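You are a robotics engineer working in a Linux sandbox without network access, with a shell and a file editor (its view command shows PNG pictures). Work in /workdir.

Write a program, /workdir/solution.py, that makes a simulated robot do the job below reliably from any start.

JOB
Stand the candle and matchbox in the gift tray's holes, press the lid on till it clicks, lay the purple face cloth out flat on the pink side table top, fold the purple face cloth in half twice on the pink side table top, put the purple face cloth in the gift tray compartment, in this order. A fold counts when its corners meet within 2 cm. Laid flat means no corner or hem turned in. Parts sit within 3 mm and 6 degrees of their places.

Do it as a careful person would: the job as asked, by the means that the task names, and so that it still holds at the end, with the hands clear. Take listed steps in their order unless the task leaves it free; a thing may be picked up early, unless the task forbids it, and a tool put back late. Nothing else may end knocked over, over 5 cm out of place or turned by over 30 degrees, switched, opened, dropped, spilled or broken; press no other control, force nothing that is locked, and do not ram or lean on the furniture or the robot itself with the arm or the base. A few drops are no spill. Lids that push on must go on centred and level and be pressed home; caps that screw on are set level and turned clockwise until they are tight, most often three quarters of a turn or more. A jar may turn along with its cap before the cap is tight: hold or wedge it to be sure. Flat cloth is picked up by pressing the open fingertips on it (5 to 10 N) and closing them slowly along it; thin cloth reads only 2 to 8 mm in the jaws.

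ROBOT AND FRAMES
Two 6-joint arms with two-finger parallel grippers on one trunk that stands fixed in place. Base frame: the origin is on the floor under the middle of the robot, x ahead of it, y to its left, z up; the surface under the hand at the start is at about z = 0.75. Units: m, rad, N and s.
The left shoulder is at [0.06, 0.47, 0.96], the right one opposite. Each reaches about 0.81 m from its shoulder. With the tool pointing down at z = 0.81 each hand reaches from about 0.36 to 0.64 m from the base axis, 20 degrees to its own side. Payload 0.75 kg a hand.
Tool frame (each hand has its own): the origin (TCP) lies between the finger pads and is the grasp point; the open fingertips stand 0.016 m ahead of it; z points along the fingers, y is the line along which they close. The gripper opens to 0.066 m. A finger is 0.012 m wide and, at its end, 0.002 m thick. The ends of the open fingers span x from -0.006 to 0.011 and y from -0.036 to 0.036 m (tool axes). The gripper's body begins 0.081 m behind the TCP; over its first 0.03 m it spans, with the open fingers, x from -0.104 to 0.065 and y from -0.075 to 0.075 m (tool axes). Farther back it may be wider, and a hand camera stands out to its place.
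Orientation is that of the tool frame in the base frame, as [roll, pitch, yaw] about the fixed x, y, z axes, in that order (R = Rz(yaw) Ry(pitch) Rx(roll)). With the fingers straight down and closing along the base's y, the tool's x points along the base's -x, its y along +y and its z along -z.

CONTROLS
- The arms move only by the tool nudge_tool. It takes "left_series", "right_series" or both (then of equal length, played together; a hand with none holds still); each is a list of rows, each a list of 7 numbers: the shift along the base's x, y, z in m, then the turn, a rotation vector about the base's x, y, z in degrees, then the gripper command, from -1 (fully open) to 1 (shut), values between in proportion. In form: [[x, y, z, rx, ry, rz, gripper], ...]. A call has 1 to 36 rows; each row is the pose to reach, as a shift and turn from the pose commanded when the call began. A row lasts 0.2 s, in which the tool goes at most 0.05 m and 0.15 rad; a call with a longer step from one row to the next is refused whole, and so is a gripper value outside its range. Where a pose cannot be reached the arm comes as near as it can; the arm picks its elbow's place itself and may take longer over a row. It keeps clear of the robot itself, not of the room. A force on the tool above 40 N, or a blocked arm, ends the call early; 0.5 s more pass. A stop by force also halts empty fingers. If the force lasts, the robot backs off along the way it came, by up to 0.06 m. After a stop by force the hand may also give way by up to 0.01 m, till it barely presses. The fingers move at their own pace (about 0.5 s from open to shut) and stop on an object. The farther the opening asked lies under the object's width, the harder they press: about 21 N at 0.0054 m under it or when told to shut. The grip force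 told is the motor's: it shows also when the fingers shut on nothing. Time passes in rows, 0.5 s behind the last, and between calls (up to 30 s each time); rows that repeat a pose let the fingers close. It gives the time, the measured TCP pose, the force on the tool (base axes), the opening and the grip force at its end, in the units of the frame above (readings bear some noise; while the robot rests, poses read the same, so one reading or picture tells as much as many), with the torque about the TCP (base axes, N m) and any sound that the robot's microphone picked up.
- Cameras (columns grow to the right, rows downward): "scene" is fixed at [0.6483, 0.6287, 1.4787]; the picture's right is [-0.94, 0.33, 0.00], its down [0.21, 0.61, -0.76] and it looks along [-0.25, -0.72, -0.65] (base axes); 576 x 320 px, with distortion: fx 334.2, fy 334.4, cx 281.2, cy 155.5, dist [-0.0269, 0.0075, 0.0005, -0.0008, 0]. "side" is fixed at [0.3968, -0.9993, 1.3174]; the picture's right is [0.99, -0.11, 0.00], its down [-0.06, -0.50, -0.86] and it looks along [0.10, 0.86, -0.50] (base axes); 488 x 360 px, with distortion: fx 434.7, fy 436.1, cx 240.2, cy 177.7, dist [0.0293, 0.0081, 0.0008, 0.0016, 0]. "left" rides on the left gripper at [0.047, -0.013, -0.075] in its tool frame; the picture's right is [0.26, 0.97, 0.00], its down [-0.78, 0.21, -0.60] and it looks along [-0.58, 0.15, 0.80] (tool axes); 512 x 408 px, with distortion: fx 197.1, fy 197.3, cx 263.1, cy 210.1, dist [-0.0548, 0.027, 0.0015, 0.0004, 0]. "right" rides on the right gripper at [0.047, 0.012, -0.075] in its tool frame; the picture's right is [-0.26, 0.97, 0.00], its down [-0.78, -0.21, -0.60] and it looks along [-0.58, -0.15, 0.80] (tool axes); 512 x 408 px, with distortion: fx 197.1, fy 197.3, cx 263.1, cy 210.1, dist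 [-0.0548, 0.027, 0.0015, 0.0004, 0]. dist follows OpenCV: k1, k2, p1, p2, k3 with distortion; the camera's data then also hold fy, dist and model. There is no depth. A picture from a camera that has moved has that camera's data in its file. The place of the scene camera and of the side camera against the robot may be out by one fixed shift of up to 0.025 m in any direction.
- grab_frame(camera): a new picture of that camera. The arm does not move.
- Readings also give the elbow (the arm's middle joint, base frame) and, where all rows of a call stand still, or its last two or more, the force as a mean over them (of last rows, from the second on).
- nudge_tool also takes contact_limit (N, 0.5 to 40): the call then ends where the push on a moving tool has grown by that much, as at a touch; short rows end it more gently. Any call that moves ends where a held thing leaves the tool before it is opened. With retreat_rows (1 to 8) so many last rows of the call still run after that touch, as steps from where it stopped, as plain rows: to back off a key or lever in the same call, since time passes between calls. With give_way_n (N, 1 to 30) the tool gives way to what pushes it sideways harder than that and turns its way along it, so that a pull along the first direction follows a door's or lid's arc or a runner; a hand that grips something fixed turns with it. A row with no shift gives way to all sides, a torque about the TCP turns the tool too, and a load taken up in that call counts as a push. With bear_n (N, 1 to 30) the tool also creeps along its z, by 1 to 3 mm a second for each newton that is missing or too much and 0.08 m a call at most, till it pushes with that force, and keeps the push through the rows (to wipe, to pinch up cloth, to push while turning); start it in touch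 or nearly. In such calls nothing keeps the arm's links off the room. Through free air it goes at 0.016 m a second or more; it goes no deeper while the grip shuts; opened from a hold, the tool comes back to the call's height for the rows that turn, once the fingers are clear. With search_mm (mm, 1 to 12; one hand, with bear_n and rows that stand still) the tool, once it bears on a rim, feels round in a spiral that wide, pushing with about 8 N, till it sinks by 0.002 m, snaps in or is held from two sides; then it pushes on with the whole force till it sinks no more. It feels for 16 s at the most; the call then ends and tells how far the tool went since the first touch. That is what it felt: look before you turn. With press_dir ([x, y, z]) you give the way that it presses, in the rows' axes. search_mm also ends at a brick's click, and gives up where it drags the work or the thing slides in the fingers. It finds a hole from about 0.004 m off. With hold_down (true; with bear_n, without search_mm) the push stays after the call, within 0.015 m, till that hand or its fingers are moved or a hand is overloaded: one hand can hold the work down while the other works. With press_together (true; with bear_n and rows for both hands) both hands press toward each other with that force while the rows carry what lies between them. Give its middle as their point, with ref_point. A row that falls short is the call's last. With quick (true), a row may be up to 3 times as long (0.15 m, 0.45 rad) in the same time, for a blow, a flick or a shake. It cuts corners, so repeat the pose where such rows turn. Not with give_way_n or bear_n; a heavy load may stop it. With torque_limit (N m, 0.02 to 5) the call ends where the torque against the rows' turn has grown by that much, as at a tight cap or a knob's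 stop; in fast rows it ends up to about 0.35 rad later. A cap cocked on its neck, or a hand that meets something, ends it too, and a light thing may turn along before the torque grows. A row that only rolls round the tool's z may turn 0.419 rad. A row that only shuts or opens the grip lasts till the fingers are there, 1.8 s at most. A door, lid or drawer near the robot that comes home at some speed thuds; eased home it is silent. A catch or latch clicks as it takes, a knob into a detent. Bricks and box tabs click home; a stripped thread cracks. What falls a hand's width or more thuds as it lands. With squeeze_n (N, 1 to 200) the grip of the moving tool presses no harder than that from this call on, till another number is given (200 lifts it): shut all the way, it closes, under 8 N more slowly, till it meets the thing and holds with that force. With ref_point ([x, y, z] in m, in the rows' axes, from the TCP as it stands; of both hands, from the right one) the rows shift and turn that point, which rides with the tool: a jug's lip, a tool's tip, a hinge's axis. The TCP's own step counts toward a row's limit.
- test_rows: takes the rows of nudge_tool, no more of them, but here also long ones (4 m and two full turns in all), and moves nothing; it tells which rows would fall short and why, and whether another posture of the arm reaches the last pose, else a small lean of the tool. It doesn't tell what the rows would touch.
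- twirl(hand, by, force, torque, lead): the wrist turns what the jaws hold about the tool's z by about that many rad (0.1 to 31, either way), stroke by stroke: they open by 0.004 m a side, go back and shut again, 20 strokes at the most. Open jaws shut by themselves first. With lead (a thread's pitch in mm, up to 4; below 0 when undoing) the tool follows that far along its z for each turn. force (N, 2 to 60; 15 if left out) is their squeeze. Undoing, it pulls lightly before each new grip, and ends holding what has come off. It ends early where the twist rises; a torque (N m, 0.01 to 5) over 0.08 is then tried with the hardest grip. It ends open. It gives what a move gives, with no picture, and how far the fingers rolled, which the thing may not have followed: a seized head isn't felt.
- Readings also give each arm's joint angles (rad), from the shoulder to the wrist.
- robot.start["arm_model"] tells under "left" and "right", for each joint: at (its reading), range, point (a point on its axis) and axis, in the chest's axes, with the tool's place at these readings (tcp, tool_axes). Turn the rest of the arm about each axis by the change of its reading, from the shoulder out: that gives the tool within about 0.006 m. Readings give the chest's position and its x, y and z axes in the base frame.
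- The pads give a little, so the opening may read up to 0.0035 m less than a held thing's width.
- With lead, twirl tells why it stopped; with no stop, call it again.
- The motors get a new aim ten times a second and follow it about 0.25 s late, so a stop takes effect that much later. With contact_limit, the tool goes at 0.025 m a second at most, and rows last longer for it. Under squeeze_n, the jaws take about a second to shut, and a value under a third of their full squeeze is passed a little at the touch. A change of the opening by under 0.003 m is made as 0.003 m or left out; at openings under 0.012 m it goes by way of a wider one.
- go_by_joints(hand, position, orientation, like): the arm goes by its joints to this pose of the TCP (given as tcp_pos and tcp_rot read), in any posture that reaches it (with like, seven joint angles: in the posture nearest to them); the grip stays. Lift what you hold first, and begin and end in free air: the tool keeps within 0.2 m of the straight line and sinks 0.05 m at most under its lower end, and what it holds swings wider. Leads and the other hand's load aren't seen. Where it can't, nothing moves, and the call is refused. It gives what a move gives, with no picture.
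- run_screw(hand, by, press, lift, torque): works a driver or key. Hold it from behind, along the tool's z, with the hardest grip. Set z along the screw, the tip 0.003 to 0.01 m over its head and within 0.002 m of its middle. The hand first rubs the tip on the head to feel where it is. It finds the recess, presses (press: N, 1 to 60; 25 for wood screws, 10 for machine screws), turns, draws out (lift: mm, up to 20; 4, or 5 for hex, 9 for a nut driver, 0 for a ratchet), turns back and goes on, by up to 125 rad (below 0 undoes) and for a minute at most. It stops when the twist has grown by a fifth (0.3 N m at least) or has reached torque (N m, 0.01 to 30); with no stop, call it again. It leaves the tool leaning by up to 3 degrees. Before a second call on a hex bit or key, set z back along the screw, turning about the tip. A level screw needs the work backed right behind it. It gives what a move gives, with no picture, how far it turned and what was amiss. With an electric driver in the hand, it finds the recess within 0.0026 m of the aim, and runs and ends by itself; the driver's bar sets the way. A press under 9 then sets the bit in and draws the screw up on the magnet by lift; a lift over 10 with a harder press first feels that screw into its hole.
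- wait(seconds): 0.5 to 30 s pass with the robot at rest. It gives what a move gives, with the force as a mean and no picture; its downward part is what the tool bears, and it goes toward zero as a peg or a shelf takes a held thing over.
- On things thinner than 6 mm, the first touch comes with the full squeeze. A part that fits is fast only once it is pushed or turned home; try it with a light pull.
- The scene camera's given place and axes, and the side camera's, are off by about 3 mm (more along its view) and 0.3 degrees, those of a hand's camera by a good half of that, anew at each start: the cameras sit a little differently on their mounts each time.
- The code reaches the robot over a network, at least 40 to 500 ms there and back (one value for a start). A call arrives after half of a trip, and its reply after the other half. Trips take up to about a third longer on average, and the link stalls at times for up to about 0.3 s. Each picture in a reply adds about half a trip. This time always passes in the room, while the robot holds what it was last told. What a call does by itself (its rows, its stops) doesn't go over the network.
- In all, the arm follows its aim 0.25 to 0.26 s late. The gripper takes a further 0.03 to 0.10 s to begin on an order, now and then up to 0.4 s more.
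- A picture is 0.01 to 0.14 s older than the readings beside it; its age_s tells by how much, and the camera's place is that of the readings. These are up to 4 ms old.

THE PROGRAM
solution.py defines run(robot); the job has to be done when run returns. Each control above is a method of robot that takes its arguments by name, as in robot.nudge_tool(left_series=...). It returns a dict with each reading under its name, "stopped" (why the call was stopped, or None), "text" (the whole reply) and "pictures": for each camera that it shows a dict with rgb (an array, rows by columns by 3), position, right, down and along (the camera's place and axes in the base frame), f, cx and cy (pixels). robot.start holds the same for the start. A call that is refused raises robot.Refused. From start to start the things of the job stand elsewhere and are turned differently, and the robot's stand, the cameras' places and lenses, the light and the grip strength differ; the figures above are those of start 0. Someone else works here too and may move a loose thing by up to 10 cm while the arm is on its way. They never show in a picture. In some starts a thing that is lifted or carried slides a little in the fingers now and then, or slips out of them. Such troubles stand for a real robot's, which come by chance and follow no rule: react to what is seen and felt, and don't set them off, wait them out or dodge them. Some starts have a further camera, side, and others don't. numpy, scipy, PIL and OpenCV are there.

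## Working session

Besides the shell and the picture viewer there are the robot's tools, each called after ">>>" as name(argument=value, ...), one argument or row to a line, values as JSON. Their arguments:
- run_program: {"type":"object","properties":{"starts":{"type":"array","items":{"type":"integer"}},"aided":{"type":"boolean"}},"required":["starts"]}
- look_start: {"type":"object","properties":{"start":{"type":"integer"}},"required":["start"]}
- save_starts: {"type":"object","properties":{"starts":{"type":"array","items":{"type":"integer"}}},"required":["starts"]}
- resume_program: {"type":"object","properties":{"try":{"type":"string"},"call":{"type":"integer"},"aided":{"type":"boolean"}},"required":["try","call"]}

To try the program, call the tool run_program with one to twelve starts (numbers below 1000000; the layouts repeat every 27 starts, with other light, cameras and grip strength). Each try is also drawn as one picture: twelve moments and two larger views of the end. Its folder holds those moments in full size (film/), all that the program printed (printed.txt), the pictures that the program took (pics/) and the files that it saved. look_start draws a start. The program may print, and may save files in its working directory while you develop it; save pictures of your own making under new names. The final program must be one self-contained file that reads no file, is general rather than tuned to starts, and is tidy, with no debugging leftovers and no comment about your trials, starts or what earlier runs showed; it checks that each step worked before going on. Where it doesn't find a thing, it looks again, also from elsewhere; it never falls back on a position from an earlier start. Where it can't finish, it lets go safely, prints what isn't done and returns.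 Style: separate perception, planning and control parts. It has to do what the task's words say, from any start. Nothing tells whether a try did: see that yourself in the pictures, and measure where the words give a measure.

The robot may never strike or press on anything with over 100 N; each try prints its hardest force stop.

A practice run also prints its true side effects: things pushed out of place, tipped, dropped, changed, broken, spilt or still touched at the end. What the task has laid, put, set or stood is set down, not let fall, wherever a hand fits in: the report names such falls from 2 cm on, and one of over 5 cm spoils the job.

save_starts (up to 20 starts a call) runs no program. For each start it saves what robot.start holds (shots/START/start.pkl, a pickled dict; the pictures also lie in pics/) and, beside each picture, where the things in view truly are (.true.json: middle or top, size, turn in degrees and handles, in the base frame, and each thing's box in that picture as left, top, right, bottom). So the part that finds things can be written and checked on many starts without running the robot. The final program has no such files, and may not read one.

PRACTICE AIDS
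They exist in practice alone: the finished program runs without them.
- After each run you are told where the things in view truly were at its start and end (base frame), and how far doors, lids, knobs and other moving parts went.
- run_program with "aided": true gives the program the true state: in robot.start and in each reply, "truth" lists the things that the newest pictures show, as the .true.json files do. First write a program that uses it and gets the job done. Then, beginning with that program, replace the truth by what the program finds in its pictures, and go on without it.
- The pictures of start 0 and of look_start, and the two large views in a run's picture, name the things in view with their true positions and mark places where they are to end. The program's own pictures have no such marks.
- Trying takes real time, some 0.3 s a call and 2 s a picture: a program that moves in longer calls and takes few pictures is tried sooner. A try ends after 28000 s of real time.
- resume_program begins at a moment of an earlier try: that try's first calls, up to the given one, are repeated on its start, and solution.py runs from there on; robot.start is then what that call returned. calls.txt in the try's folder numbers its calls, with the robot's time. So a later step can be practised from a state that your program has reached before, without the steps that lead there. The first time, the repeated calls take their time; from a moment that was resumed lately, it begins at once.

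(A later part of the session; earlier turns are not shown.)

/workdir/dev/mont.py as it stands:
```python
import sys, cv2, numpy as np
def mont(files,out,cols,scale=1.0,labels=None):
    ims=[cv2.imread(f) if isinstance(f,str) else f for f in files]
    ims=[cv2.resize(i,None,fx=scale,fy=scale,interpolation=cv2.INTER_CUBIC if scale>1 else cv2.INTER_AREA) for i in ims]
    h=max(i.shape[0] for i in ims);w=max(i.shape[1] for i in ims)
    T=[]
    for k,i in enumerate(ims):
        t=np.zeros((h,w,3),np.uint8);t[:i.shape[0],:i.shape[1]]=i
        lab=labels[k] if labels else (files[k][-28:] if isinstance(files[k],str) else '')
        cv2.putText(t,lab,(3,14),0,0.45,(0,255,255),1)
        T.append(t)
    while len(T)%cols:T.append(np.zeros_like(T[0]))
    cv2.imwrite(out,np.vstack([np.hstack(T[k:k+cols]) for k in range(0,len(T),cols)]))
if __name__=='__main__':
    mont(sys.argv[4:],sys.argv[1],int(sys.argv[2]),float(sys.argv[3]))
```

```bash
cd /workdir; cat dev/src/22_parts.py dev/src/30_control.py
```

```text
class Solid:
    """A convex part about its middle: its shape, the ways that it can rest and its colours."""

    name, size, corners, contrast, is_round = "", None, None, None, True

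    def colours(self, view, plain):
        """Masks of the colour that gives the part away, and of all that it may show."""
        raise NotImplementedError

    def hull(self, view, pose):
        """The corners that make up the silhouette, in their order."""
        corners = carry(pose, self.corners)
        return corners[cv2.convexHull(view.project(corners).astype(np.float32), returnPoints=False)[:, 0]]

    def silhouette(self, view, pose):
        return view.region(self.hull(view, pose))

    def edges(self, view, pose):
        """Points, tangents and outward directions of edges, and which of them lie inside the silhouette."""
        hull = self.hull(view, pose)
        runs = np.roll(hull, -1, axis=0) - hull
        counts = np.maximum(1, np.linalg.norm(runs, axis=1) // 0.002).astype(int)
        shares = np.concatenate([(np.arange(count) + 0.5) / count for count in counts])[:, None]
        hull, runs = np.repeat(hull, counts, axis=0), np.repeat(runs, counts, axis=0)
        points = hull + shares * runs
        return points, unit(runs), unit(points - pose[:3, 3]), np.zeros(len(points), bool)

    def lowest(self, pose):
        return carry(pose, self.corners)[:, 2].min()

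    def resting(self, xy, rotation, height=0.0):
        """The pose in which the part, so turned, rests at a height over the table."""
        return frame(rotation, at_height(xy, height - self.lowest(frame(rotation))))


def circle(radius, z):
    return np.c_[radius * heading(np.linspace(0, 2 * np.pi, 72, endpoint=False)).T, np.full(72, z)]


class Candle(Solid):
    name, size, contrast = "candle", np.array([0.056, 0.056, 0.052]), (0.5, 1.0, 0.0)
    corners = np.r_[circle(0.0276, -0.026), circle(0.028, 0.0127), circle(0.0261, 0.026)]
    bore, wax_top = 0.0248, 0.0178

    def colours(self, view, plain):
        return view.wax, ~plain & ~view.card

    def edges(self, view, pose):
        """The silhouette, and the border of the wax as seen through the tin's mouth."""
        eye, levels = carry(invert(pose), view.pose[:3, 3]), (self.wax_top, self.size[2] / 2)
        rings = []
        for z, other in (levels, levels[::-1]):
            ring = circle(self.bore, z)
            through = eye + (ring - eye) * (other - eye[2]) / (z - eye[2])
            rings.append(ring[(np.hypot(*through[:, :2].T) < self.bore) & (eye[2] > levels[1])])
        ring = np.concatenate(rings)
        outwards = unit(ring * [1, 1, 0]) @ pose[:3, :3].T
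        wax = carry(pose, ring), np.cross(pose[:3, 2], outwards), outwards, np.ones(len(ring), bool)
        return [np.concatenate(pair) for pair in zip(super().edges(view, pose), wax)]


class Lid(Solid):
    name, size, contrast = "lid", np.array([0.058, 0.058, 0.016]), (0.0, 1.0, 0.0)
    corners = np.r_[circle(0.0284, -0.008), circle(0.0288, 0.0073)]

    def colours(self, view, plain):
        return view.gold, view.yellow & ~plain


class Matchbox(Solid):
    name, size, contrast = "matchbox", np.array([0.053, 0.015, 0.037]), (0.5, 0.5, 0.4)
    corners = np.r_[np.c_[rectangle([1, 1]), [-1] * 4], np.c_[rectangle([1, 1]), [1] * 4]] * size / 2
    is_round = False

    def colours(self, view, plain):
        return view.card, ~plain & ~view.gold & ~view.wax


CANDLE, MATCHBOX, LID = Candle(), Matchbox(), Lid()


class Sighting:
    """Evidence for one part in one view."""

    def __init__(self, view, solid, tray):
        self.view, self.solid = view, solid
        plain = view.pink | view.purple | (view.yellow & ~view.gold & tray)
        self.marks, own = solid.colours(view, plain)
        self.votes = np.float32(np.where(own, 1, -1) * ~view.hidden)

    def slide(self, pose, reach):
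        """Shift a pose, level, to where its silhouette best covers the part's colours. Also gives a score."""
        view = self.view
        outline = view.project(self.solid.hull(view, pose))
        middle = view.project(pose[:3, 3])
        scale = view.focal[0] / np.linalg.norm(pose[:3, 3] - view.pose[:3, 3])
        band, reach = int(0.003 * scale) + 2, int(reach * scale) + 1
        low = np.floor(outline.min(axis=0)) - band
        size = np.minimum(outline.max(axis=0) - low, 500).astype(int) + band + 2
        inside = cv2.fillConvexPoly(np.zeros(size[::-1], np.uint8), np.int32(16 * (outline - low)), 1, shift=4) > 0
        kernel = np.float32(np.where(inside, 1, -1) * grown(inside, band))
        patch = cv2.warpAffine(self.votes, np.c_[np.eye(2), reach - low], tuple(map(int, size + 2 * reach)))
        _, score, _, best = cv2.minMaxLoc(cv2.matchTemplate(patch, kernel, cv2.TM_CCORR))
        place = view.ground(middle + best - reach, pose[2, 3] - TABLE_Z)[0]
        return frame(pose[:3, :3], place), score / np.abs(kernel).sum()

    def refine(self, pose, spread, radii=(5, 3, 2)):
        """Move the part's edges onto those of the picture; spread says how far its twist may go.

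        Returns the pose and the share of its visible edges that lie on one.
        """
        view, start, prior = self.view, pose, np.diag(1 / np.square(spread))
        for radius in radii:
            edges = self.solid.edges(view, pose)
            points, tangents, outwards, inner = (values[view.sees(edges[0])] for values in edges)
            if len(points) < 12:
                return pose, 0.0
            normals = view.normals(points, tangents, outwards)
            pixels, found = view.find_edges(points, normals, radius, np.where(inner[:, None], WAX_EDGE, self.solid.contrast))
            found &= np.where(inner, sample(view.wax, pixels - 2 * normals) > 0.5, sample(self.votes, pixels + 2.5 * normals) < 0)
            local = carry(invert(pose), points)
            for _ in range(3):
                points = carry(pose, local)
                errors = np.sum((view.project(points) - pixels) * normals, axis=1)
                slopes = view.slopes(points, normals)
                jacobian = np.c_[slopes, np.cross(points - pose[:3, 3], slopes)]
                weighted = jacobian.T * found * robust_weights(errors, 0.7 * radius) / 1.5 ** 2
                pull = weighted @ errors + prior @ twist_between(start, pose)
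                pose = twisted(pose, -np.linalg.solve(weighted @ jacobian + prior, pull))
        self.errors = errors[found]
        return pose, np.mean(found & (np.abs(errors) < 1.2))

# ======================================================================================
# Control
# ======================================================================================

class Hands:
    """Moves the arms to corrected poses, takes pictures and keeps the world up to date."""

    LONGEST = 0.59

    def __init__(self, robot, world):
        self.robot, self.world, self.reply = robot, world, robot.start
        self.gap = {side: FULL_OPENING for side in SIDES}

    def posture(self, side, tip, yaw=None, lean=0.0, towards=None):
        """A hand pose that leans no more than the arm's reach makes necessary."""
        linkage = self.world.linkage[side]
        yaw = linkage.azimuth(tip) if yaw is None else yaw
        for lean in np.arange(lean, max(lean, 0.9) + 0.01, 0.02):
            pose = hand_pose(tip, yaw, lean, towards)
            if self.reaches(side, pose):
                break
        return pose

    def reaches(self, side, pose):
        return self.world.linkage[side].stretch(pose) < self.LONGEST

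    def _nudge(self, series, **options):
        self.reply = self.robot.nudge_tool(**{side + "_series": rows for side, rows in series.items()}, **options)
        self.world.take_readings(self.reply)
        return self.reply

    def _row(self, side, twist=np.zeros(6)):
        grip = np.clip(1 - 2 * self.gap[side] / FULL_OPENING, -1, 1)
        return [float(value) for value in np.r_[twist[:3], np.degrees(twist[3:]), grip]]

    def follow(self, paths, pace=0.04, **options):
        """Take the hands together through their lists of poses. Tells whether nothing stopped them."""
        marks = {}
        for side, poses in paths.items():
            angles, marks[side] = self.world.angles[side], [self.world.reading[side]]
            for pose in poses:
                reading, angles = self.world.reading_for(side, pose, angles)
                marks[side].append(reading)
        steps = []
        for legs in zip(*(zip(poses, poses[1:]) for poses in marks.values())):
            twists = np.array([twist_between(*leg) for leg in legs])
            shift, angle = np.linalg.norm(twists.reshape(-1, 2, 3), axis=2).max(axis=0)
            count = int(max(shift / pace, angle / 0.13)) + 1
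            steps += [[twisted(leg[0], twist * (k + 1) / count) for leg, twist in zip(legs, twists)]
                      for k in range(count)]
        bases = [poses[0] for poses in marks.values()]
        while steps:
            twists = np.array([[twist_between(*pair) for pair in zip(bases, step)] for step in steps[:36]])
            twists = twists[np.maximum.accumulate(np.linalg.norm(twists[..., 3:], axis=2).max(axis=1)) < 2.9]
            series = {side: [self._row(side, twist) for twist in twists[:, k]] for k, side in enumerate(marks)}
            if self._nudge(series, **options)["stopped"]:
                return False
            bases, steps = steps[len(twists) - 1], steps[len(twists):]
        return True

    def miss(self, side, pose):
        """How far the hand is from a pose, with a turn counted as the shift it makes 4 cm away."""
        twist = twist_between(self.world.tool(side), pose)
        return np.hypot(np.linalg.norm(twist[:3]), 0.04 * np.linalg.norm(twist[3:]))

    def settle(self, goals, within=0.0015, tries=3):
        """Move to poses, and correct for what the soft joints fall short."""
        for _ in range(tries):
            paths = {side: [pose] for side, pose in goals.items() if self.miss(side, pose) > within}
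            if not paths or not self.follow(paths, 0.02):
                break

    def route(self, side, goal, height):
        """Poses that lead up to a height over the table, across, and down to a goal."""
        linkage, now = self.world.linkage[side], self.world.tool(side)
        ends = [shifted(pose, UP * max(0, TABLE_Z + height - carry(pose, FINGERTIP)[2])) for pose in (now, goal)]
        tips = [carry(pose, FINGERTIP) for pose in ends]
        yaws = [bearing([pose[1, 1], -pose[0, 1]]) for pose in ends]
        rolls = [wrap(yaw - linkage.azimuth(tip)) for yaw, tip in zip(yaws, tips)]
        middle = np.mean(tips, axis=0)
        halfway = frame(turn(UP * (np.mean(rolls) - rolls[0] + linkage.azimuth(middle) - linkage.azimuth(tips[0])))
                        @ now[:3, :3], np.mean(ends, axis=0)[:3, 3])
        way = ends[:1] + [halfway] * int(abs(rolls[1] - rolls[0]) > 2) + ends[1:]
        return [self._within_reach(side, pose) for pose in way] + [goal]

    def _within_reach(self, side, pose):
        linkage = self.world.linkage[side]
        excess = max(0, linkage.stretch(pose) - self.LONGEST - 0.005)
        return shifted(pose, -1.1 * excess * np.r_[heading(linkage.azimuth(pose[:3, 3])), 0])

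    def travel(self, goals, height=0.11, pace=0.045):
        routes = {side: self.route(side, goal, height) for side, goal in goals.items()}
        longest = max(map(len, routes.values()))
        return self.follow({side: way[:1] * (longest - len(way)) + way for side, way in routes.items()}, pace)

    def grip(self, sides, gap, rows=1, **options):
        """Bring the jaws to a gap, in as many equal steps as rows."""
        series, start = {side: [] for side in sides}, dict(self.gap)
        for share in np.linspace(0, 1, rows + 1)[1:]:
            for side in sides:
                self.gap[side] = start[side] + share * (gap - start[side])
                series[side].append(self._row(side))
        return self._nudge(series, **options)

    def press(self, side, force, seconds=1.0, **options):
        """Creep straight down and bear on what is there."""
        rows = [self._row(side)] * int(np.ceil(seconds / 0.2))
        return self._nudge({side: rows}, bear_n=force, press_dir=[0, 0, -1], **options)

    def viewpoint(self, side, target, distance, yaw=None):
        """A hand pose whose camera has a point in the clear part of its picture."""
        mount = self.world.mount[side]
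        spot = carry(mount, distance * unit(np.array([0.0, -0.55, 1.0])))
        yaw = self.world.linkage[side].azimuth(target) if yaw is None else yaw
        for lean in np.arange(0, 1.0, 0.04):
            rotation = hand_pose(target, yaw, lean)[:3, :3]
            pose = frame(rotation, target - rotation @ spot)
            if self.reaches(side, pose):
                break
        return pose

    def picture(self, camera):
        return self.robot.grab_frame(camera=camera)["pictures"][camera]

    def look(self, side):
        """Take a picture with a hand's camera and calibrate the arm by it."""
        view = self.world.hand_view(side, self.picture(side))
        self.world.register(side, view)
        return view

    def look_at(self, side, target, distance, yaw=None):
        self.travel({side: self.viewpoint(side, target, distance, yaw)})
        return self.look(side)
```

```bash
cd /workdir; cat dev/harness.py dev/lib.py dev/build.py; cat dev/e2.py; ls runs
```

```text
# ============================ development harness (never in the final file) ============================
import os as _os, pickle as _pk, sys as _sys, time as _tm, traceback as _tb
_TRUTH = {}
_LOGF = None
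def note(*a):
    print(*a, file=_LOGF, flush=True)
def truth(word):
    return next((t for n, t in _TRUTH.items() if word in n and 'compartment' not in n), None)
def true_pose(word):
    t = truth(word)
    return frame(turn(UP * np.radians(t['yaw'])), t['centre'])
class _Spy:
    def __init__(s, robot):
        s._r, s.log, s.Refused, s.start, s.n = robot, [], robot.Refused, robot.start, 0
        s._keep('start', {}, robot.start)
    def _keep(s, name, kw, r):
        for t in r.get('truth', []) or []: _TRUTH[t['name']] = t
        r = dict(r)
        r['pictures'] = {c: dict(p, rgb=cv2.imencode('.png', np.ascontiguousarray(p['rgb']))[1]) for c, p in r.get('pictures', {}).items()}
        s.log.append((name, kw, r))
    def __getattr__(s, name):
        f = getattr(s._r, name)
        def call(**kw):
            r = f(**kw); s.n += 1
            s._keep(name, kw, r)
            if name == 'nudge_tool':
                o = {k: v for k, v in kw.items() if 'series' not in k}
                d = ' | '.join(f"{h[0]} n{len(kw[h+'_series'])} {np.round(np.array(kw[h+'_series'][-1][:3])*1e3,1)} g{kw[h+'_series'][-1][6]:.2f} -> {r[h+'_tcp_pos']} F{r[h+'_wrist_force']} w{r[h+'_width']} {r[h+'_finger_force']}" for h in SIDES if h + '_series' in kw)
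                extra = [l for l in r['text'].split('\n') if not l.startswith(('left_', 'right_', 'chest', 't:'))]
                note(f"  #{s.n} t{r['t']}", d, o or '', 'STOP ' + r['stopped'] if r['stopped'] else '', ' '.join(extra)[:400])
            else: note(f"  #{s.n} {name}", kw)
            return r
        return call
_main = run
def run(robot):
    global _LOGF
    _LOGF = open('trace.txt', 'w'); np.set_printoptions(precision=4, suppress=True, linewidth=200)
    spy = _Spy(robot); t0 = _tm.time()
    try:
        _main(spy)
    except Exception:
        note(_tb.format_exc()); print(_tb.format_exc()[-600:])
    finally:
        _pk.dump(spy.log, open('log.pkl', 'wb')); print('calls', spy.n, 'real', round(_tm.time() - t0))
import sys,glob,json,pickle,time
for _f in sorted(glob.glob('/workdir/dev/src/*.py')): exec(compile(open(_f).read(),_f,'exec'))
np.set_printoptions(precision=2,suppress=True,linewidth=200)
sys.path.insert(0,'/workdir/dev')
from mont import mont
def load(run):
    log=pickle.load(open(glob.glob(f'/workdir/runs/{run}*/log.pkl')[0] if '/' not in run else run,'rb'))
    for n,k,r in log:
        for p in r['pictures'].values(): p['rgb']=cv2.imdecode(p['rgb'],1)
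    return log
class Replay:
    """Feeds a run's logged replies to a program."""
    class Refused(Exception): pass
    class End(Exception): pass
    def __init__(s,log,hook=None):
        s.log=log; s.n=0; s.start=log[0][2]; s.truth={}; s._t(s.start)
    def _t(s,r):
        for t in r.get('truth',[]) or []: s.truth[t['name']]=t
    def __getattr__(s,name):
        def call(**kw):
            s.n+=1
            if s.n>=len(s.log) or s.log[s.n][0]!=name: raise Replay.End(f'{s.n} {name}')
            s._t(s.log[s.n][2]); return s.log[s.n][2]
        return call
def bgr(v,scale=1):
    return cv2.resize(np.ascontiguousarray(v.rgb[...,::-1]),None,fx=scale,fy=scale,interpolation=cv2.INTER_CUBIC)
def draw(im,uv,col,scale=1,closed=True,dots=False):
    P=np.round(((np.asarray(uv)+0.5)*scale-0.5)*16).astype(np.int32)
    if dots:
        for p in P: cv2.circle(im,tuple(map(int,p)),16,col,-1,cv2.LINE_AA,4)
    else: cv2.polylines(im,[P],closed,col,1,cv2.LINE_AA,4)
def crop(im,c,r):
    c=np.round(c).astype(int); p=cv2.copyMakeBorder(im,r,r,r,r,cv2.BORDER_CONSTANT)
    c=np.clip(c,0,[im.shape[1]-1,im.shape[0]-1])
    return p[c[1]:c[1]+2*r,c[0]:c[0]+2*r].copy()
"""build.py [experiment files...] [--final]: writes solution.py"""
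import sys,glob
args=[a for a in sys.argv[1:] if not a.startswith('--')]
parts=[open(f).read().rstrip('\n')+'\n' for f in sorted(glob.glob('/workdir/dev/src/*.py'))]
text='\n\n'.join(parts)
if '--final' not in sys.argv:
    text+=''.join('\n\n'+open(a).read() for a in args)+open('/workdir/dev/harness.py').read()
compile(text,'solution.py','exec')
open('/workdir/solution.py','w').write(text); print(len(text.split('\n')),'lines')
def run(robot):
    w = World(robot.start); hands = Hands(robot, w); s = robot.start
    views = [View(s['pictures']['scene'])] + [w.hand_view(h, s['pictures'][h]) for h in SIDES]
    w.find_table(views); w.find_tray(views)
    w.register('right', views[2]); w.register('left', views[1])
    hands.travel({'left': hands.viewpoint('left', w.in_tray([0, 0.12]), 0.33), 'right': hands.viewpoint('right', w.in_tray([0.0, -0.2]), 0.4)})
    hands.look('left'); v = hands.look('right'); note('orient', w.orient_tray(v), w.state[30:])
    hands.travel({'left': hands.posture('left', np.array([0.38, 0.33, 0.98])), 'right': hands.viewpoint('right', w.in_tray([0.17, -0.02]), 0.4)})
    hands.look('right'); note(w.state[30:], truth('tray'))
    H = 'right'
    for solid, word, depth, place in ((CANDLE, 'candle', 0.024, ROUND_HOLE), (MATCHBOX, 'matchbox', 0.012, SLOT), (LID, 'lid', 0.010, ROUND_HOLE)):
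        note('=====', word)
        pose = w.tray @ invert(on_table(*truth('tray')['centre'][:2], 0)) @ true_pose(word)
        az = w.linkage[H].azimuth(pose[:3, 3])
        def grasp(pose):
            yaw = az if solid.is_round else az + wrap(bearing(pose[:, 0]) - az, np.pi)
            return hands.posture(H, at_height(pose[:3, 3], solid.size[2] - depth), yaw, towards=az)
        hands.gap[H] = FULL_OPENING if solid.is_round else 0.035
        for back in (0.10, depth + 0.012):
            g = grasp(pose)
            hands.travel({H: shifted(g, -back * g[:3, 2])}, 0.06 if back < 0.1 else 0.11); v = hands.look(H)
            p2, share = fit_outline(v, solid, pose, [0.01, 0.01, 1e-4, 1e-4, 1e-4, 1e-4 if solid.is_round else 0.2], (10, 6, 3, 2))
            note('fit', back, twist_between(pose, p2) * 1e3, share, 'match', v.tray_match); pose = p2
        g = grasp(pose)
        hands.settle({H: shifted(g, -(depth + 0.006) * g[:3, 2])})
        hands.settle({H: g}, 0.001); note('miss', twist_between(w.tool(H), g) * 1e3)
        hands.grip([H], 0, 2); v = hands.look(H)
        p2, share = fit_outline(v, solid, pose, [0.005, 0.005, 1e-3, 0.01, 0.01, 1e-4 if solid.is_round else 0.2])
        note('gripped', twist_between(pose, p2) * 1e3, share); held = invert(w.tool(H)) @ p2
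        hands.follow({H: [shifted(w.tool(H), UP * 0.045)]}, 0.02); v = hands.look(H)
        free = [0.004, 0.004, 0.004, 0.1, 0.1, 1e-4 if solid.is_round else 0.1]
        p2, share = fit_outline(v, solid, w.tool(H) @ held, free)
        note('lifted', twist_between(w.tool(H) @ held, p2) * 1e3, share)
        base = 0.057 - 0.008 if solid is LID else TRAY_FLOOR
        rim = 0.057 if solid is LID else TRAY_HEIGHT
        yaw_now = bearing([w.tool(H)[1, 1], -w.tool(H)[0, 1]])
        want = w.linkage[H].azimuth(w.in_tray(place)) if solid.is_round else w.state[35] - np.pi / 2
        rot = turn(UP * (want - yaw_now)) @ pose[:3, :3]
        if not solid.is_round: rot = turn(UP * (w.state[35] + np.pi / 2 + np.pi * round((bearing(rot[:, 0]) - w.state[35] - np.pi / 2) / np.pi)))
        goal = lambda h: solid.resting(w.in_tray(place), rot, h) @ invert(held)
        hands.travel({H: goal(rim + 0.02)}, 0.09, 0.03)
        for h in (0.012, 0.004):
            hands.settle({H: goal(rim + h)}, 0.001); v = hands.look(H)
            p2, share = fit_outline(v, solid, w.tool(H) @ held, free)
            note('over', h, twist_between(w.tool(H) @ held, p2) * 1e3, share, 'miss', twist_between(w.tool(H), goal(rim + h)) * 1e3, v.tray_match)
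        hands.settle({H: goal(rim + 0.002)}, 0.0007, 4); note('miss', twist_between(w.tool(H), goal(rim + 0.002)) * 1e3)
        for k in range(2):
            hands.press(H, 6, 2.0); note('down', twist_between(w.tool(H), goal(base)) * 1e3, truth(word))
        hands.look(H)
        if solid is LID:
            hands.press(H, 25, 2.0); note('down', twist_between(w.tool(H), goal(base)) * 1e3, truth(word))
        elif twist_between(w.tool(H), goal(base))[2] < -0.005:
            hands.press(H, 10, 2.0, search_mm=4); note('search', twist_between(w.tool(H), goal(base)) * 1e3, truth(word))
        hands.grip([H], FULL_OPENING if solid.is_round else 0.03, 2)
        t = w.tool(H); hands.follow({H: [shifted(t, -0.06 * t[:3, 2])]}, 0.02); hands.look(H); note(truth(word))
003_start0
004_start0
004_start2
004_start8
005_start1
005_start22
005_start8
006_start3
006_start4
006_start5
```

View /workdir/start0/pics/000_scene.png

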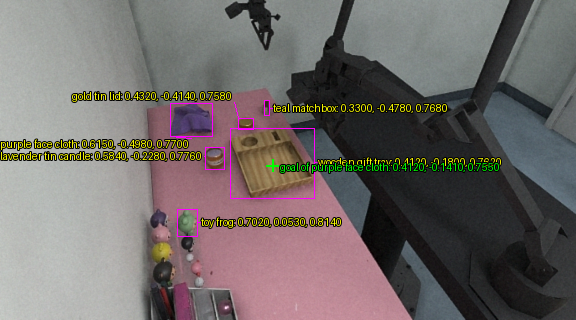

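```bash
cd /workdir; ls runs/005_start1 runs/005_start1/film runs/003_start0; cat dev/e1.py; cat dev/explib.py | head -60; cat dev/mont.py; cat shots/0/pics/000_scene.true.json | head -c 3000
```

```text
runs/003_start0:
calls.txt
film
film.png
log.pkl
pics
printed.txt
solution.py

runs/005_start1:
calls.txt
film
film.png
log.pkl
pics
printed.txt
solution.py
trace.txt

runs/005_start1/film:
00_0s.png
01_11s.png
02_23s.png
03_35s.png
04_54s.png
05_69s.png
06_75s.png
07_85s.png
08_109s.png
09_123s.png
10_137s.png
11_147s.png
def run(robot):
    x=X(robot)
    try:
        if x.start==2: cloth(x)
        else: calib(x)
    finally: x.save()
def calib(x):
    rng=np.random.default_rng(1)
    x.move('left',[0.38,0.3,1.0],ori(-20),say=False)
    for h,P in (('right',[(0.36,-0.40,0.95,20,0),(0.42,-0.36,0.95,20,0),(0.5,-0.36,0.95,20,0),(0.58,-0.36,0.95,20,0),(0.58,-0.36,0.88,20,0),(0.5,-0.36,0.88,20,0),(0.42,-0.36,0.88,20,0),(0.36,-0.36,0.88,20,0),(0.42,-0.36,0.88,20,0),(0.42,-0.28,0.88,20,0),(0.42,-0.28,0.88,60,0),(0.42,-0.28,0.88,100,0),(0.42,-0.28,0.88,-20,0),(0.42,-0.28,0.88,-60,0),(0.42,-0.28,0.88,20,0),(0.42,-0.18,0.88,20,0),(0.42,-0.08,0.88,20,0),(0.45,-0.08,0.88,40,20),(0.5,-0.05,0.88,40,35),(0.55,-0.15,0.9,30,30),(0.55,-0.3,0.95,20,20),(0.45,-0.3,1.03,20,0),(0.45,-0.45,1.03,20,0),(0.35,-0.45,1.0,20,15)]),
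                ('left',[(0.36,0.15,0.95,-40,0),(0.36,0.05,0.95,-40,0),(0.42,0.03,0.95,-40,0),(0.42,0.03,0.88,-40,0),(0.42,0.03,0.88,-80,0),(0.42,0.03,0.88,0,0),(0.42,-0.05,0.88,-50,20),(0.42,-0.12,0.88,-50,35),(0.5,0.02,0.88,-50,20),(0.5,0.12,0.9,-50,0),(0.42,0.15,1.0,-60,0),(0.42,0.3,1.0,-60,0),(0.35,0.35,0.95,-60,0)])):
        for px,py,pz,yaw,tilt in P:
            p=np.array([px,py,pz]); R=ori(yaw,tilt,azim(h,p))
            x.move(h,p,R); x.grab(h)
def cloth(x):
    x.move('left',[0.38,0.3,1.0],ori(-20))
    c=x.cloth(x.robot.start); print(c)
    k=np.array(c['own_corners'][3]); m=np.array(c['centre']); d=(m-k)[:2]; d/=np.linalg.norm(d)
    p=np.array([*(k[:2]+d*0.03),0.85])
    R=ori(20)
    x.move('right',p,R); x.grab('right')
    x.grip('right',-0.3,1)
    p[2]=0.79; x.move('right',p,R); x.move('right',p,R); x.grab('right')
    p[2]=0.74; r=x.move('right',p,R,step=0.01,contact_limit=5); print(r['text']); x.grab('right')
    r=x.grip('right',1,8,bear_n=7); print(r['text']); x.grab('right')
    p=x.pose('right')[0]
    for dz in (0.1,0.1,0.1,0.1):
        p[2]+=dz; p[0]-=0.03; r=x.move('right',p,R); print(x.cloth(x.grab('side'))); x.grab('right')
import numpy as np, pickle, time, os, sys
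from scipy.spatial.transform import Rotation as Rot
DOWN=Rot.from_euler('xyz',[np.pi,0,np.pi])
SH={'left':np.array([0.06,0.47,0.96]),'right':np.array([0.06,-0.47,0.96])}
def ori(yaw,tilt=0,az=None):
    az=yaw if az is None else az
    ax=np.array([np.sin(np.radians(az)),-np.cos(np.radians(az)),0])
    return Rot.from_rotvec(ax*np.radians(tilt))*Rot.from_euler('z',yaw,degrees=True)*DOWN
def azim(h,p): return np.degrees(np.arctan2(p[1]-SH[h][1],p[0]-SH[h][0]))
class X:
    def __init__(s,robot):
        s.robot=robot; s.r=robot.start; s.log=[]; s.g={h:1-2*min(1,robot.start[h+'_width']/0.066) if robot.start[h+'_finger_force']<3 else 1 for h in SH}; s.t0=time.time()
        s.start=int(os.getcwd().split('start')[-1].split('_')[0])
        s.log.append(('start',robot.start,None))
    def pose(s,h): return np.array(s.r[h+'_tcp_pos']), Rot.from_euler('xyz',s.r[h+'_tcp_rot'])
    def rows(s,h,p,R,n):
        p0,R0=s.pose(h); d=np.array(p)-p0; rv=np.degrees((R*R0.inv()).as_rotvec())
        return [[float(x) for x in list(d*(k+1)/n)+list(rv*(k+1)/n)+[s.g[h]]] for k in range(n)]
    def need(s,h,p,R,step):
        p0,R0=s.pose(h)
        return int(max(np.linalg.norm(np.array(p)-p0)/step,(R*R0.inv()).magnitude()/0.13))+1
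    def call(s,**kw):
        t=time.time(); t0=s.r['t']; s.r=s.robot.nudge_tool(**kw); s.log.append(('move',s.r,kw))
        s.dt=(round(time.time()-t,1),round(s.r['t']-t0,1))
        if s.r['stopped']: print('  STOPPED',s.r['stopped'])
        return s.r
    def move(s,h,p,R,step=0.04,say=True,**kw):
        r=s.call(**{h+'_series':s.rows(h,p,R,min(36,s.need(h,p,R,step)))},**kw)
        if say: print(h,'->',np.round(p,3),'real/sim',s.dt,'err',np.round((s.pose(h)[0]-p)*1e3,1),np.round(np.degrees((s.pose(h)[1]*R.inv()).as_rotvec()),1),'F',r[h+'_wrist_force'],'w',r[h+'_width'])
        return r
    def move2(s,pl,Rl,pr,Rr,step=0.04,**kw):
        n=min(36,max(s.need('left',pl,Rl,step),s.need('right',pr,Rr,step)))
        r=s.call(left_series=s.rows('left',pl,Rl,n),right_series=s.rows('right',pr,Rr,n),**kw)
        print('both real/sim',s.dt,'err',np.round((s.pose('left')[0]-pl)*1e3,1),np.round((s.pose('right')[0]-pr)*1e3,1),r['left_width'],r['right_width'])
        return r
    def grip(s,h,g,n=3,**kw):
        g0=s.g[h]; s.g[h]=g
        r=s.call(**{h+'_series':[[0,0,0,0,0,0,float(g0+(g-g0)*(k+1)/n)] for k in range(n)]},**kw)
        print(h,'grip',g,'real/sim',s.dt,'w',r[h+'_width'],r[h+'_finger_force'],'pos',r[h+'_tcp_pos'],'F',r[h+'_wrist_force'])
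        return r
    def grab(s,c):
        r=s.robot.grab_frame(camera=c); s.log.append(('pic',r,s.r)); return r
    def cloth(s,r=None):
        for t in (r or s.r).get('truth',[]):
            if 'cloth' in t['name']: return t
    def save(s):
        pickle.dump(s.log,open('log.pkl','wb')); print('real total',round(time.time()-s.t0))
import sys, cv2, numpy as np
def mont(files,out,cols,scale=1.0,labels=None):
    ims=[cv2.imread(f) if isinstance(f,str) else f for f in files]
    ims=[cv2.resize(i,None,fx=scale,fy=scale,interpolation=cv2.INTER_CUBIC if scale>1 else cv2.INTER_AREA) for i in ims]
    h=max(i.shape[0] for i in ims);w=max(i.shape[1] for i in ims)
    T=[]
    for k,i in enumerate(ims):
        t=np.zeros((h,w,3),np.uint8);t[:i.shape[0],:i.shape[1]]=i
        lab=labels[k] if labels else (files[k][-28:] if isinstance(files[k],str) else '')
        cv2.putText(t,lab,(3,14),0,0.45,(0,255,255),1)
        T.append(t)
    while len(T)%cols:T.append(np.zeros_like(T[0]))
    cv2.imwrite(out,np.vstack([np.hstack(T[k:k+cols]) for k in range(0,len(T),cols)]))
if __name__=='__main__':
    mont(sys.argv[4:],sys.argv[1],int(sys.argv[2]),float(sys.argv[3]))
{"time_s": 0.0, "things": [{"name": "lavender tin candle", "centre": [0.584, -0.228, 0.776], "size": [0.056, 0.056, 0.052], "yaw": -41.0, "tilt": 0, "foot_top_z": [0.75, 0.802], "box": [205, 147, 224, 169]}, {"name": "teal matchbox", "centre": [0.33, -0.478, 0.768], "size": [0.053, 0.015, 0.037], "yaw": 66.0, "tilt": 0, "foot_top_z": [0.75, 0.787], "box": [264, 100, 269, 115]}, {"name": "gold tin lid", "centre": [0.432, -0.414, 0.758], "size": [0.058, 0.058, 0.016], "yaw": -152.0, "tilt": 0, "foot_top_z": [0.75, 0.766], "box": [238, 118, 253, 129]}, {"name": "purple face cloth", "centre": [0.615, -0.498, 0.77], "corners":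 [[0.712, -0.435, 0.754], [0.569, -0.402, 0.765], [0.598, -0.641, 0.753], [0.68, -0.601, 0.77]], "top_z": 0.807, "own_corners": [[0.635, -0.425, 0.756], [0.559, -0.487, 0.753], [0.598, -0.641, 0.753], [0.712, -0.435, 0.754]], "lies_open": 0.36, "box": [170, 103, 212, 136]}, {"name": "pink side table top", "top": [0.533, -0.058, 0.75], "size": [1.21, 0.51], "yaw": -90.0}, {"name": "gift tray compartment", "top": [0.412, -0.141, 0.755], "size": [0.19, 0.19], "yaw": -90.0}, {"name": "wooden gift tray", "centre": [0.412, -0.18, 0.762], "size": [0.282, 0.204, 0.024], "yaw": -90.0, "tilt": 0, "foot_top_z": [0.75, 0.774], "box": [230, 128, 314, 198]}, {"name": "toy frog", "centre": [0.702, 0.053, 0.814], "size": [0.052, 0.048, 0.068], "yaw": -104.0, "tilt": 0, "foot_top_z": [0.78, 0.848], "box": [177, 209, 197, 236]}]}
```

View /workdir/runs/004_start2/film.png

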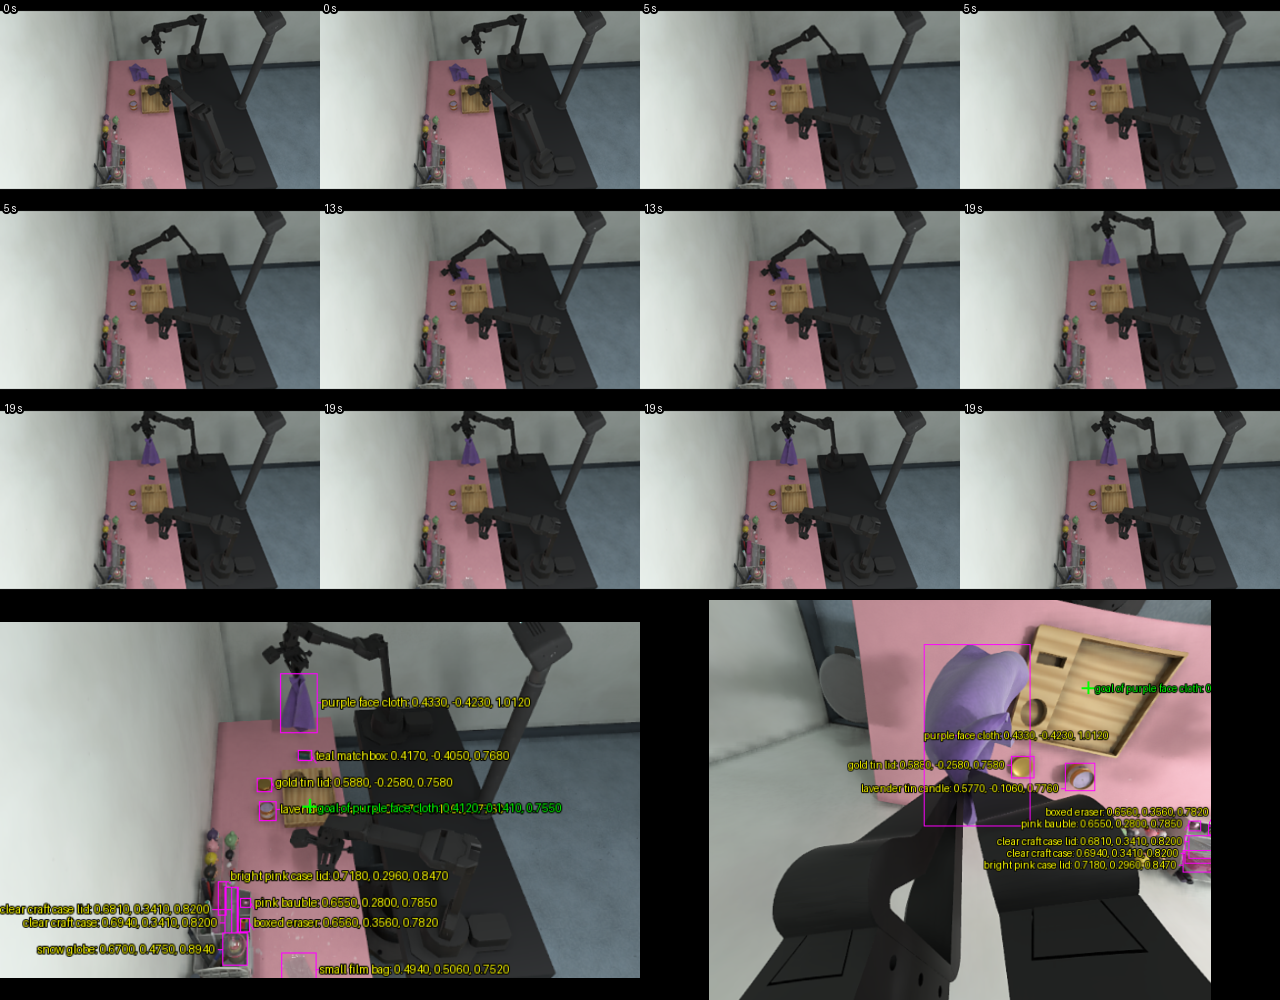

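```bash
cd /workdir; cat runs/004_start2/printed.txt | cut -c1-420 | tail -30; ls runs/004_start2/pics; cat dev/e3.py
```

```text
left_tcp_pos: [0.3798, 0.2979, 1.0019]
left_tcp_rot: [-3.122, -0.01, 2.796]
left_wrist_force: [-0.8, 2.5, -0.5]
left_mean force: [-0.91, 0.46, -0.52]
left_wrist_torque: [0.01, -0.05, 0.02]
left_width: 0.066
left_finger_force: 0.0
left_joint angles: [0.483, 0.035, 0.0, 1.724, 0.021, 1.389, 0.133]
left_elbow: [0.1219, 0.4381, 1.258]
right_tcp_pos: [0.5633, -0.4115, 0.7702]
right_tcp_rot: [-3.129, 0.033, -2.786]
right_wrist_force: [-1.4, -0.7, 8.5]
right_mean force: [-1.99, -0.62, 8.31]
right_wrist_torque: [0.01, -0.1, 0.03]
right_width: 0.0042
right_finger_force: 32.9
right_joint angles: [0.117, 0.761, 0.0, 1.398, -0.005, 0.948, -0.236]
right_elbow: [0.3079, -0.4411, 1.136]
right joints allow a turn about the tool's z of: [3.142, -2.793]
chest position: [0.0001, 0.0001, 0.96]
chest axes: [[1.0, 0.0, 0.0001], [0.0, 1.0, -0.0001], [-0.0001, 0.0001, 1.0]]
right -> [ 0.533 -0.412  0.87 ] real/sim (2.6, 1.3) err [ -2.7  -3.2 -16.7] [-0.1  1.4 -0.3] F [6.0, -0.2, -1.3] w 0.0042
{'name': 'purple face cloth', 'centre': [0.504, -0.47, 0.784], 'corners': [[0.581, -0.594, 0.753], [0.54, -0.394, 0.825], [0.45, -0.395, 0.76], [0.463, -0.531, 0.759]], 'top_z': 0.857, 'own_corners': [[0.514, -0.403, 0.757], [0.452, -0.481, 0.753], [0.581, -0.594, 0.753], [0.54, -0.394, 0.825]], 'lies_open': 0.28}
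right -> [ 0.503 -0.412  0.97 ] real/sim (2.7, 1.5) err [-0.3 -1.8 -2.6] [-0.   1.2 -0.1] F [0.3, -0.8, -4.1] w 0.0042
{'name': 'purple face cloth', 'centre': [0.494, -0.444, 0.824], 'corners': [[0.515, -0.525, 0.771], [0.558, -0.357, 0.753], [0.458, -0.396, 0.755], [0.479, -0.533, 0.765]], 'top_z': 0.971, 'own_corners': [[0.508, -0.376, 0.755], [0.452, -0.488, 0.753], [0.558, -0.357, 0.753], [0.513, -0.394, 0.939]], 'lies_open': 0.2}
right -> [ 0.473 -0.412  1.07 ] real/sim (2.1, 1.6) err [4.7 0.3 2.1] [-0.1  0.1  0.2] F [0.4, -1.0, -2.9] w 0.0042
{'name': 'purple face cloth', 'centre': [0.458, -0.427, 0.913], 'corners': [[0.539, -0.403, 0.832], [0.393, -0.373, 0.862], [0.387, -0.457, 0.811], [0.51, -0.461, 0.788]], 'top_z': 1.076, 'own_corners': [[0.459, -0.376, 0.855], [0.448, -0.491, 0.753], [0.438, -0.416, 0.835], [0.488, -0.392, 1.045]], 'lies_open': 0.19}
right -> [ 0.443 -0.412  1.17 ] real/sim (2.3, 1.5) err [2.  3.6 2.3] [-0.  -0.6  0.3] F [-1.3, -0.8, -2.6] w 0.0042
{'name': 'purple face cloth', 'centre': [0.424, -0.423, 1.012], 'corners': [[0.495, -0.41, 0.927], [0.368, -0.363, 0.956], [0.352, -0.44, 0.909], [0.47, -0.474, 0.888]], 'top_z': 1.176, 'own_corners': [[0.445, -0.372, 0.957], [0.408, -0.47, 0.838], [0.396, -0.415, 0.936], [0.456, -0.388, 1.145]], 'lies_open': 0.18}
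real total 30
000_left.json
000_left.png
000_right.json
000_right.png
000_scene.json
000_scene.png
000_side.json
000_side.png
003_right.json
003_right.png
008_right.json
008_right.png
010_right.json
010_right.png
013_right.json
013_right.png
015_side.json
015_side.png
016_right.json
016_right.png
018_side.json
018_side.png
019_right.json
019_right.png
021_side.json
021_side.png
022_right.json
022_right.png
025_side.json
025_side.png
026_right.json
026_right.png
def run(robot):
    w = World(robot.start); hands = Hands(robot, w); H = 'right'; L = w.linkage[H]
    hands.travel({'left': hands.posture('left', np.array([0.38, 0.33, 0.98]))})
    out = []
    for lean in (0, 0.45):
        tip = np.array([0.455, -0.277, 0.87])
        hands.travel({H: hands.posture(H, tip, None, lean)})
        q0 = w.angles[H].copy(); qc = q0.copy()
        sg = np.array([1, 1, -1, 1, 1, -1.0])
        seq = [(30, 1)] + [(-3, 1)] * 14 + [(3, 1)] * 14 + [(-50, 1), (50, 1), (-50, 4), (50, 4), (-30, 1), (30, 1), (-30, 4), (30, 4), (0, 5), (10, 1), (10, 1), (5, 1), (2, 1), (2, 1), (1, 1), (1, 1)]
        for d, n in seq:
            a = L.forward(qc)[0]
            rows = [hands._row(H, twist_between(a, L.forward(qc + sg * d * 1e-3 * (k + 1) / n)[0])) for k in range(n)]
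            qc = qc + sg * d * 1e-3
            r = hands._nudge({H: rows})
            q = L.inverse(w.reading[H], w.angles[H])
            out.append((lean, d, n, (qc - q0) * sg * 1e3, (w.angles[H] - q0) * sg * 1e3))
    _pk.dump(out, open('id.pkl', 'wb'))
```

```bash
cd /workdir; P=runs/004_start2/pics; python3 dev/mont.py dev/m.png 3 1.0 $P/000_right.png $P/003_right.png $P/008_right.png $P/013_right.png $P/016_right.png $P/025_side.png
```

```text
(no output)
```

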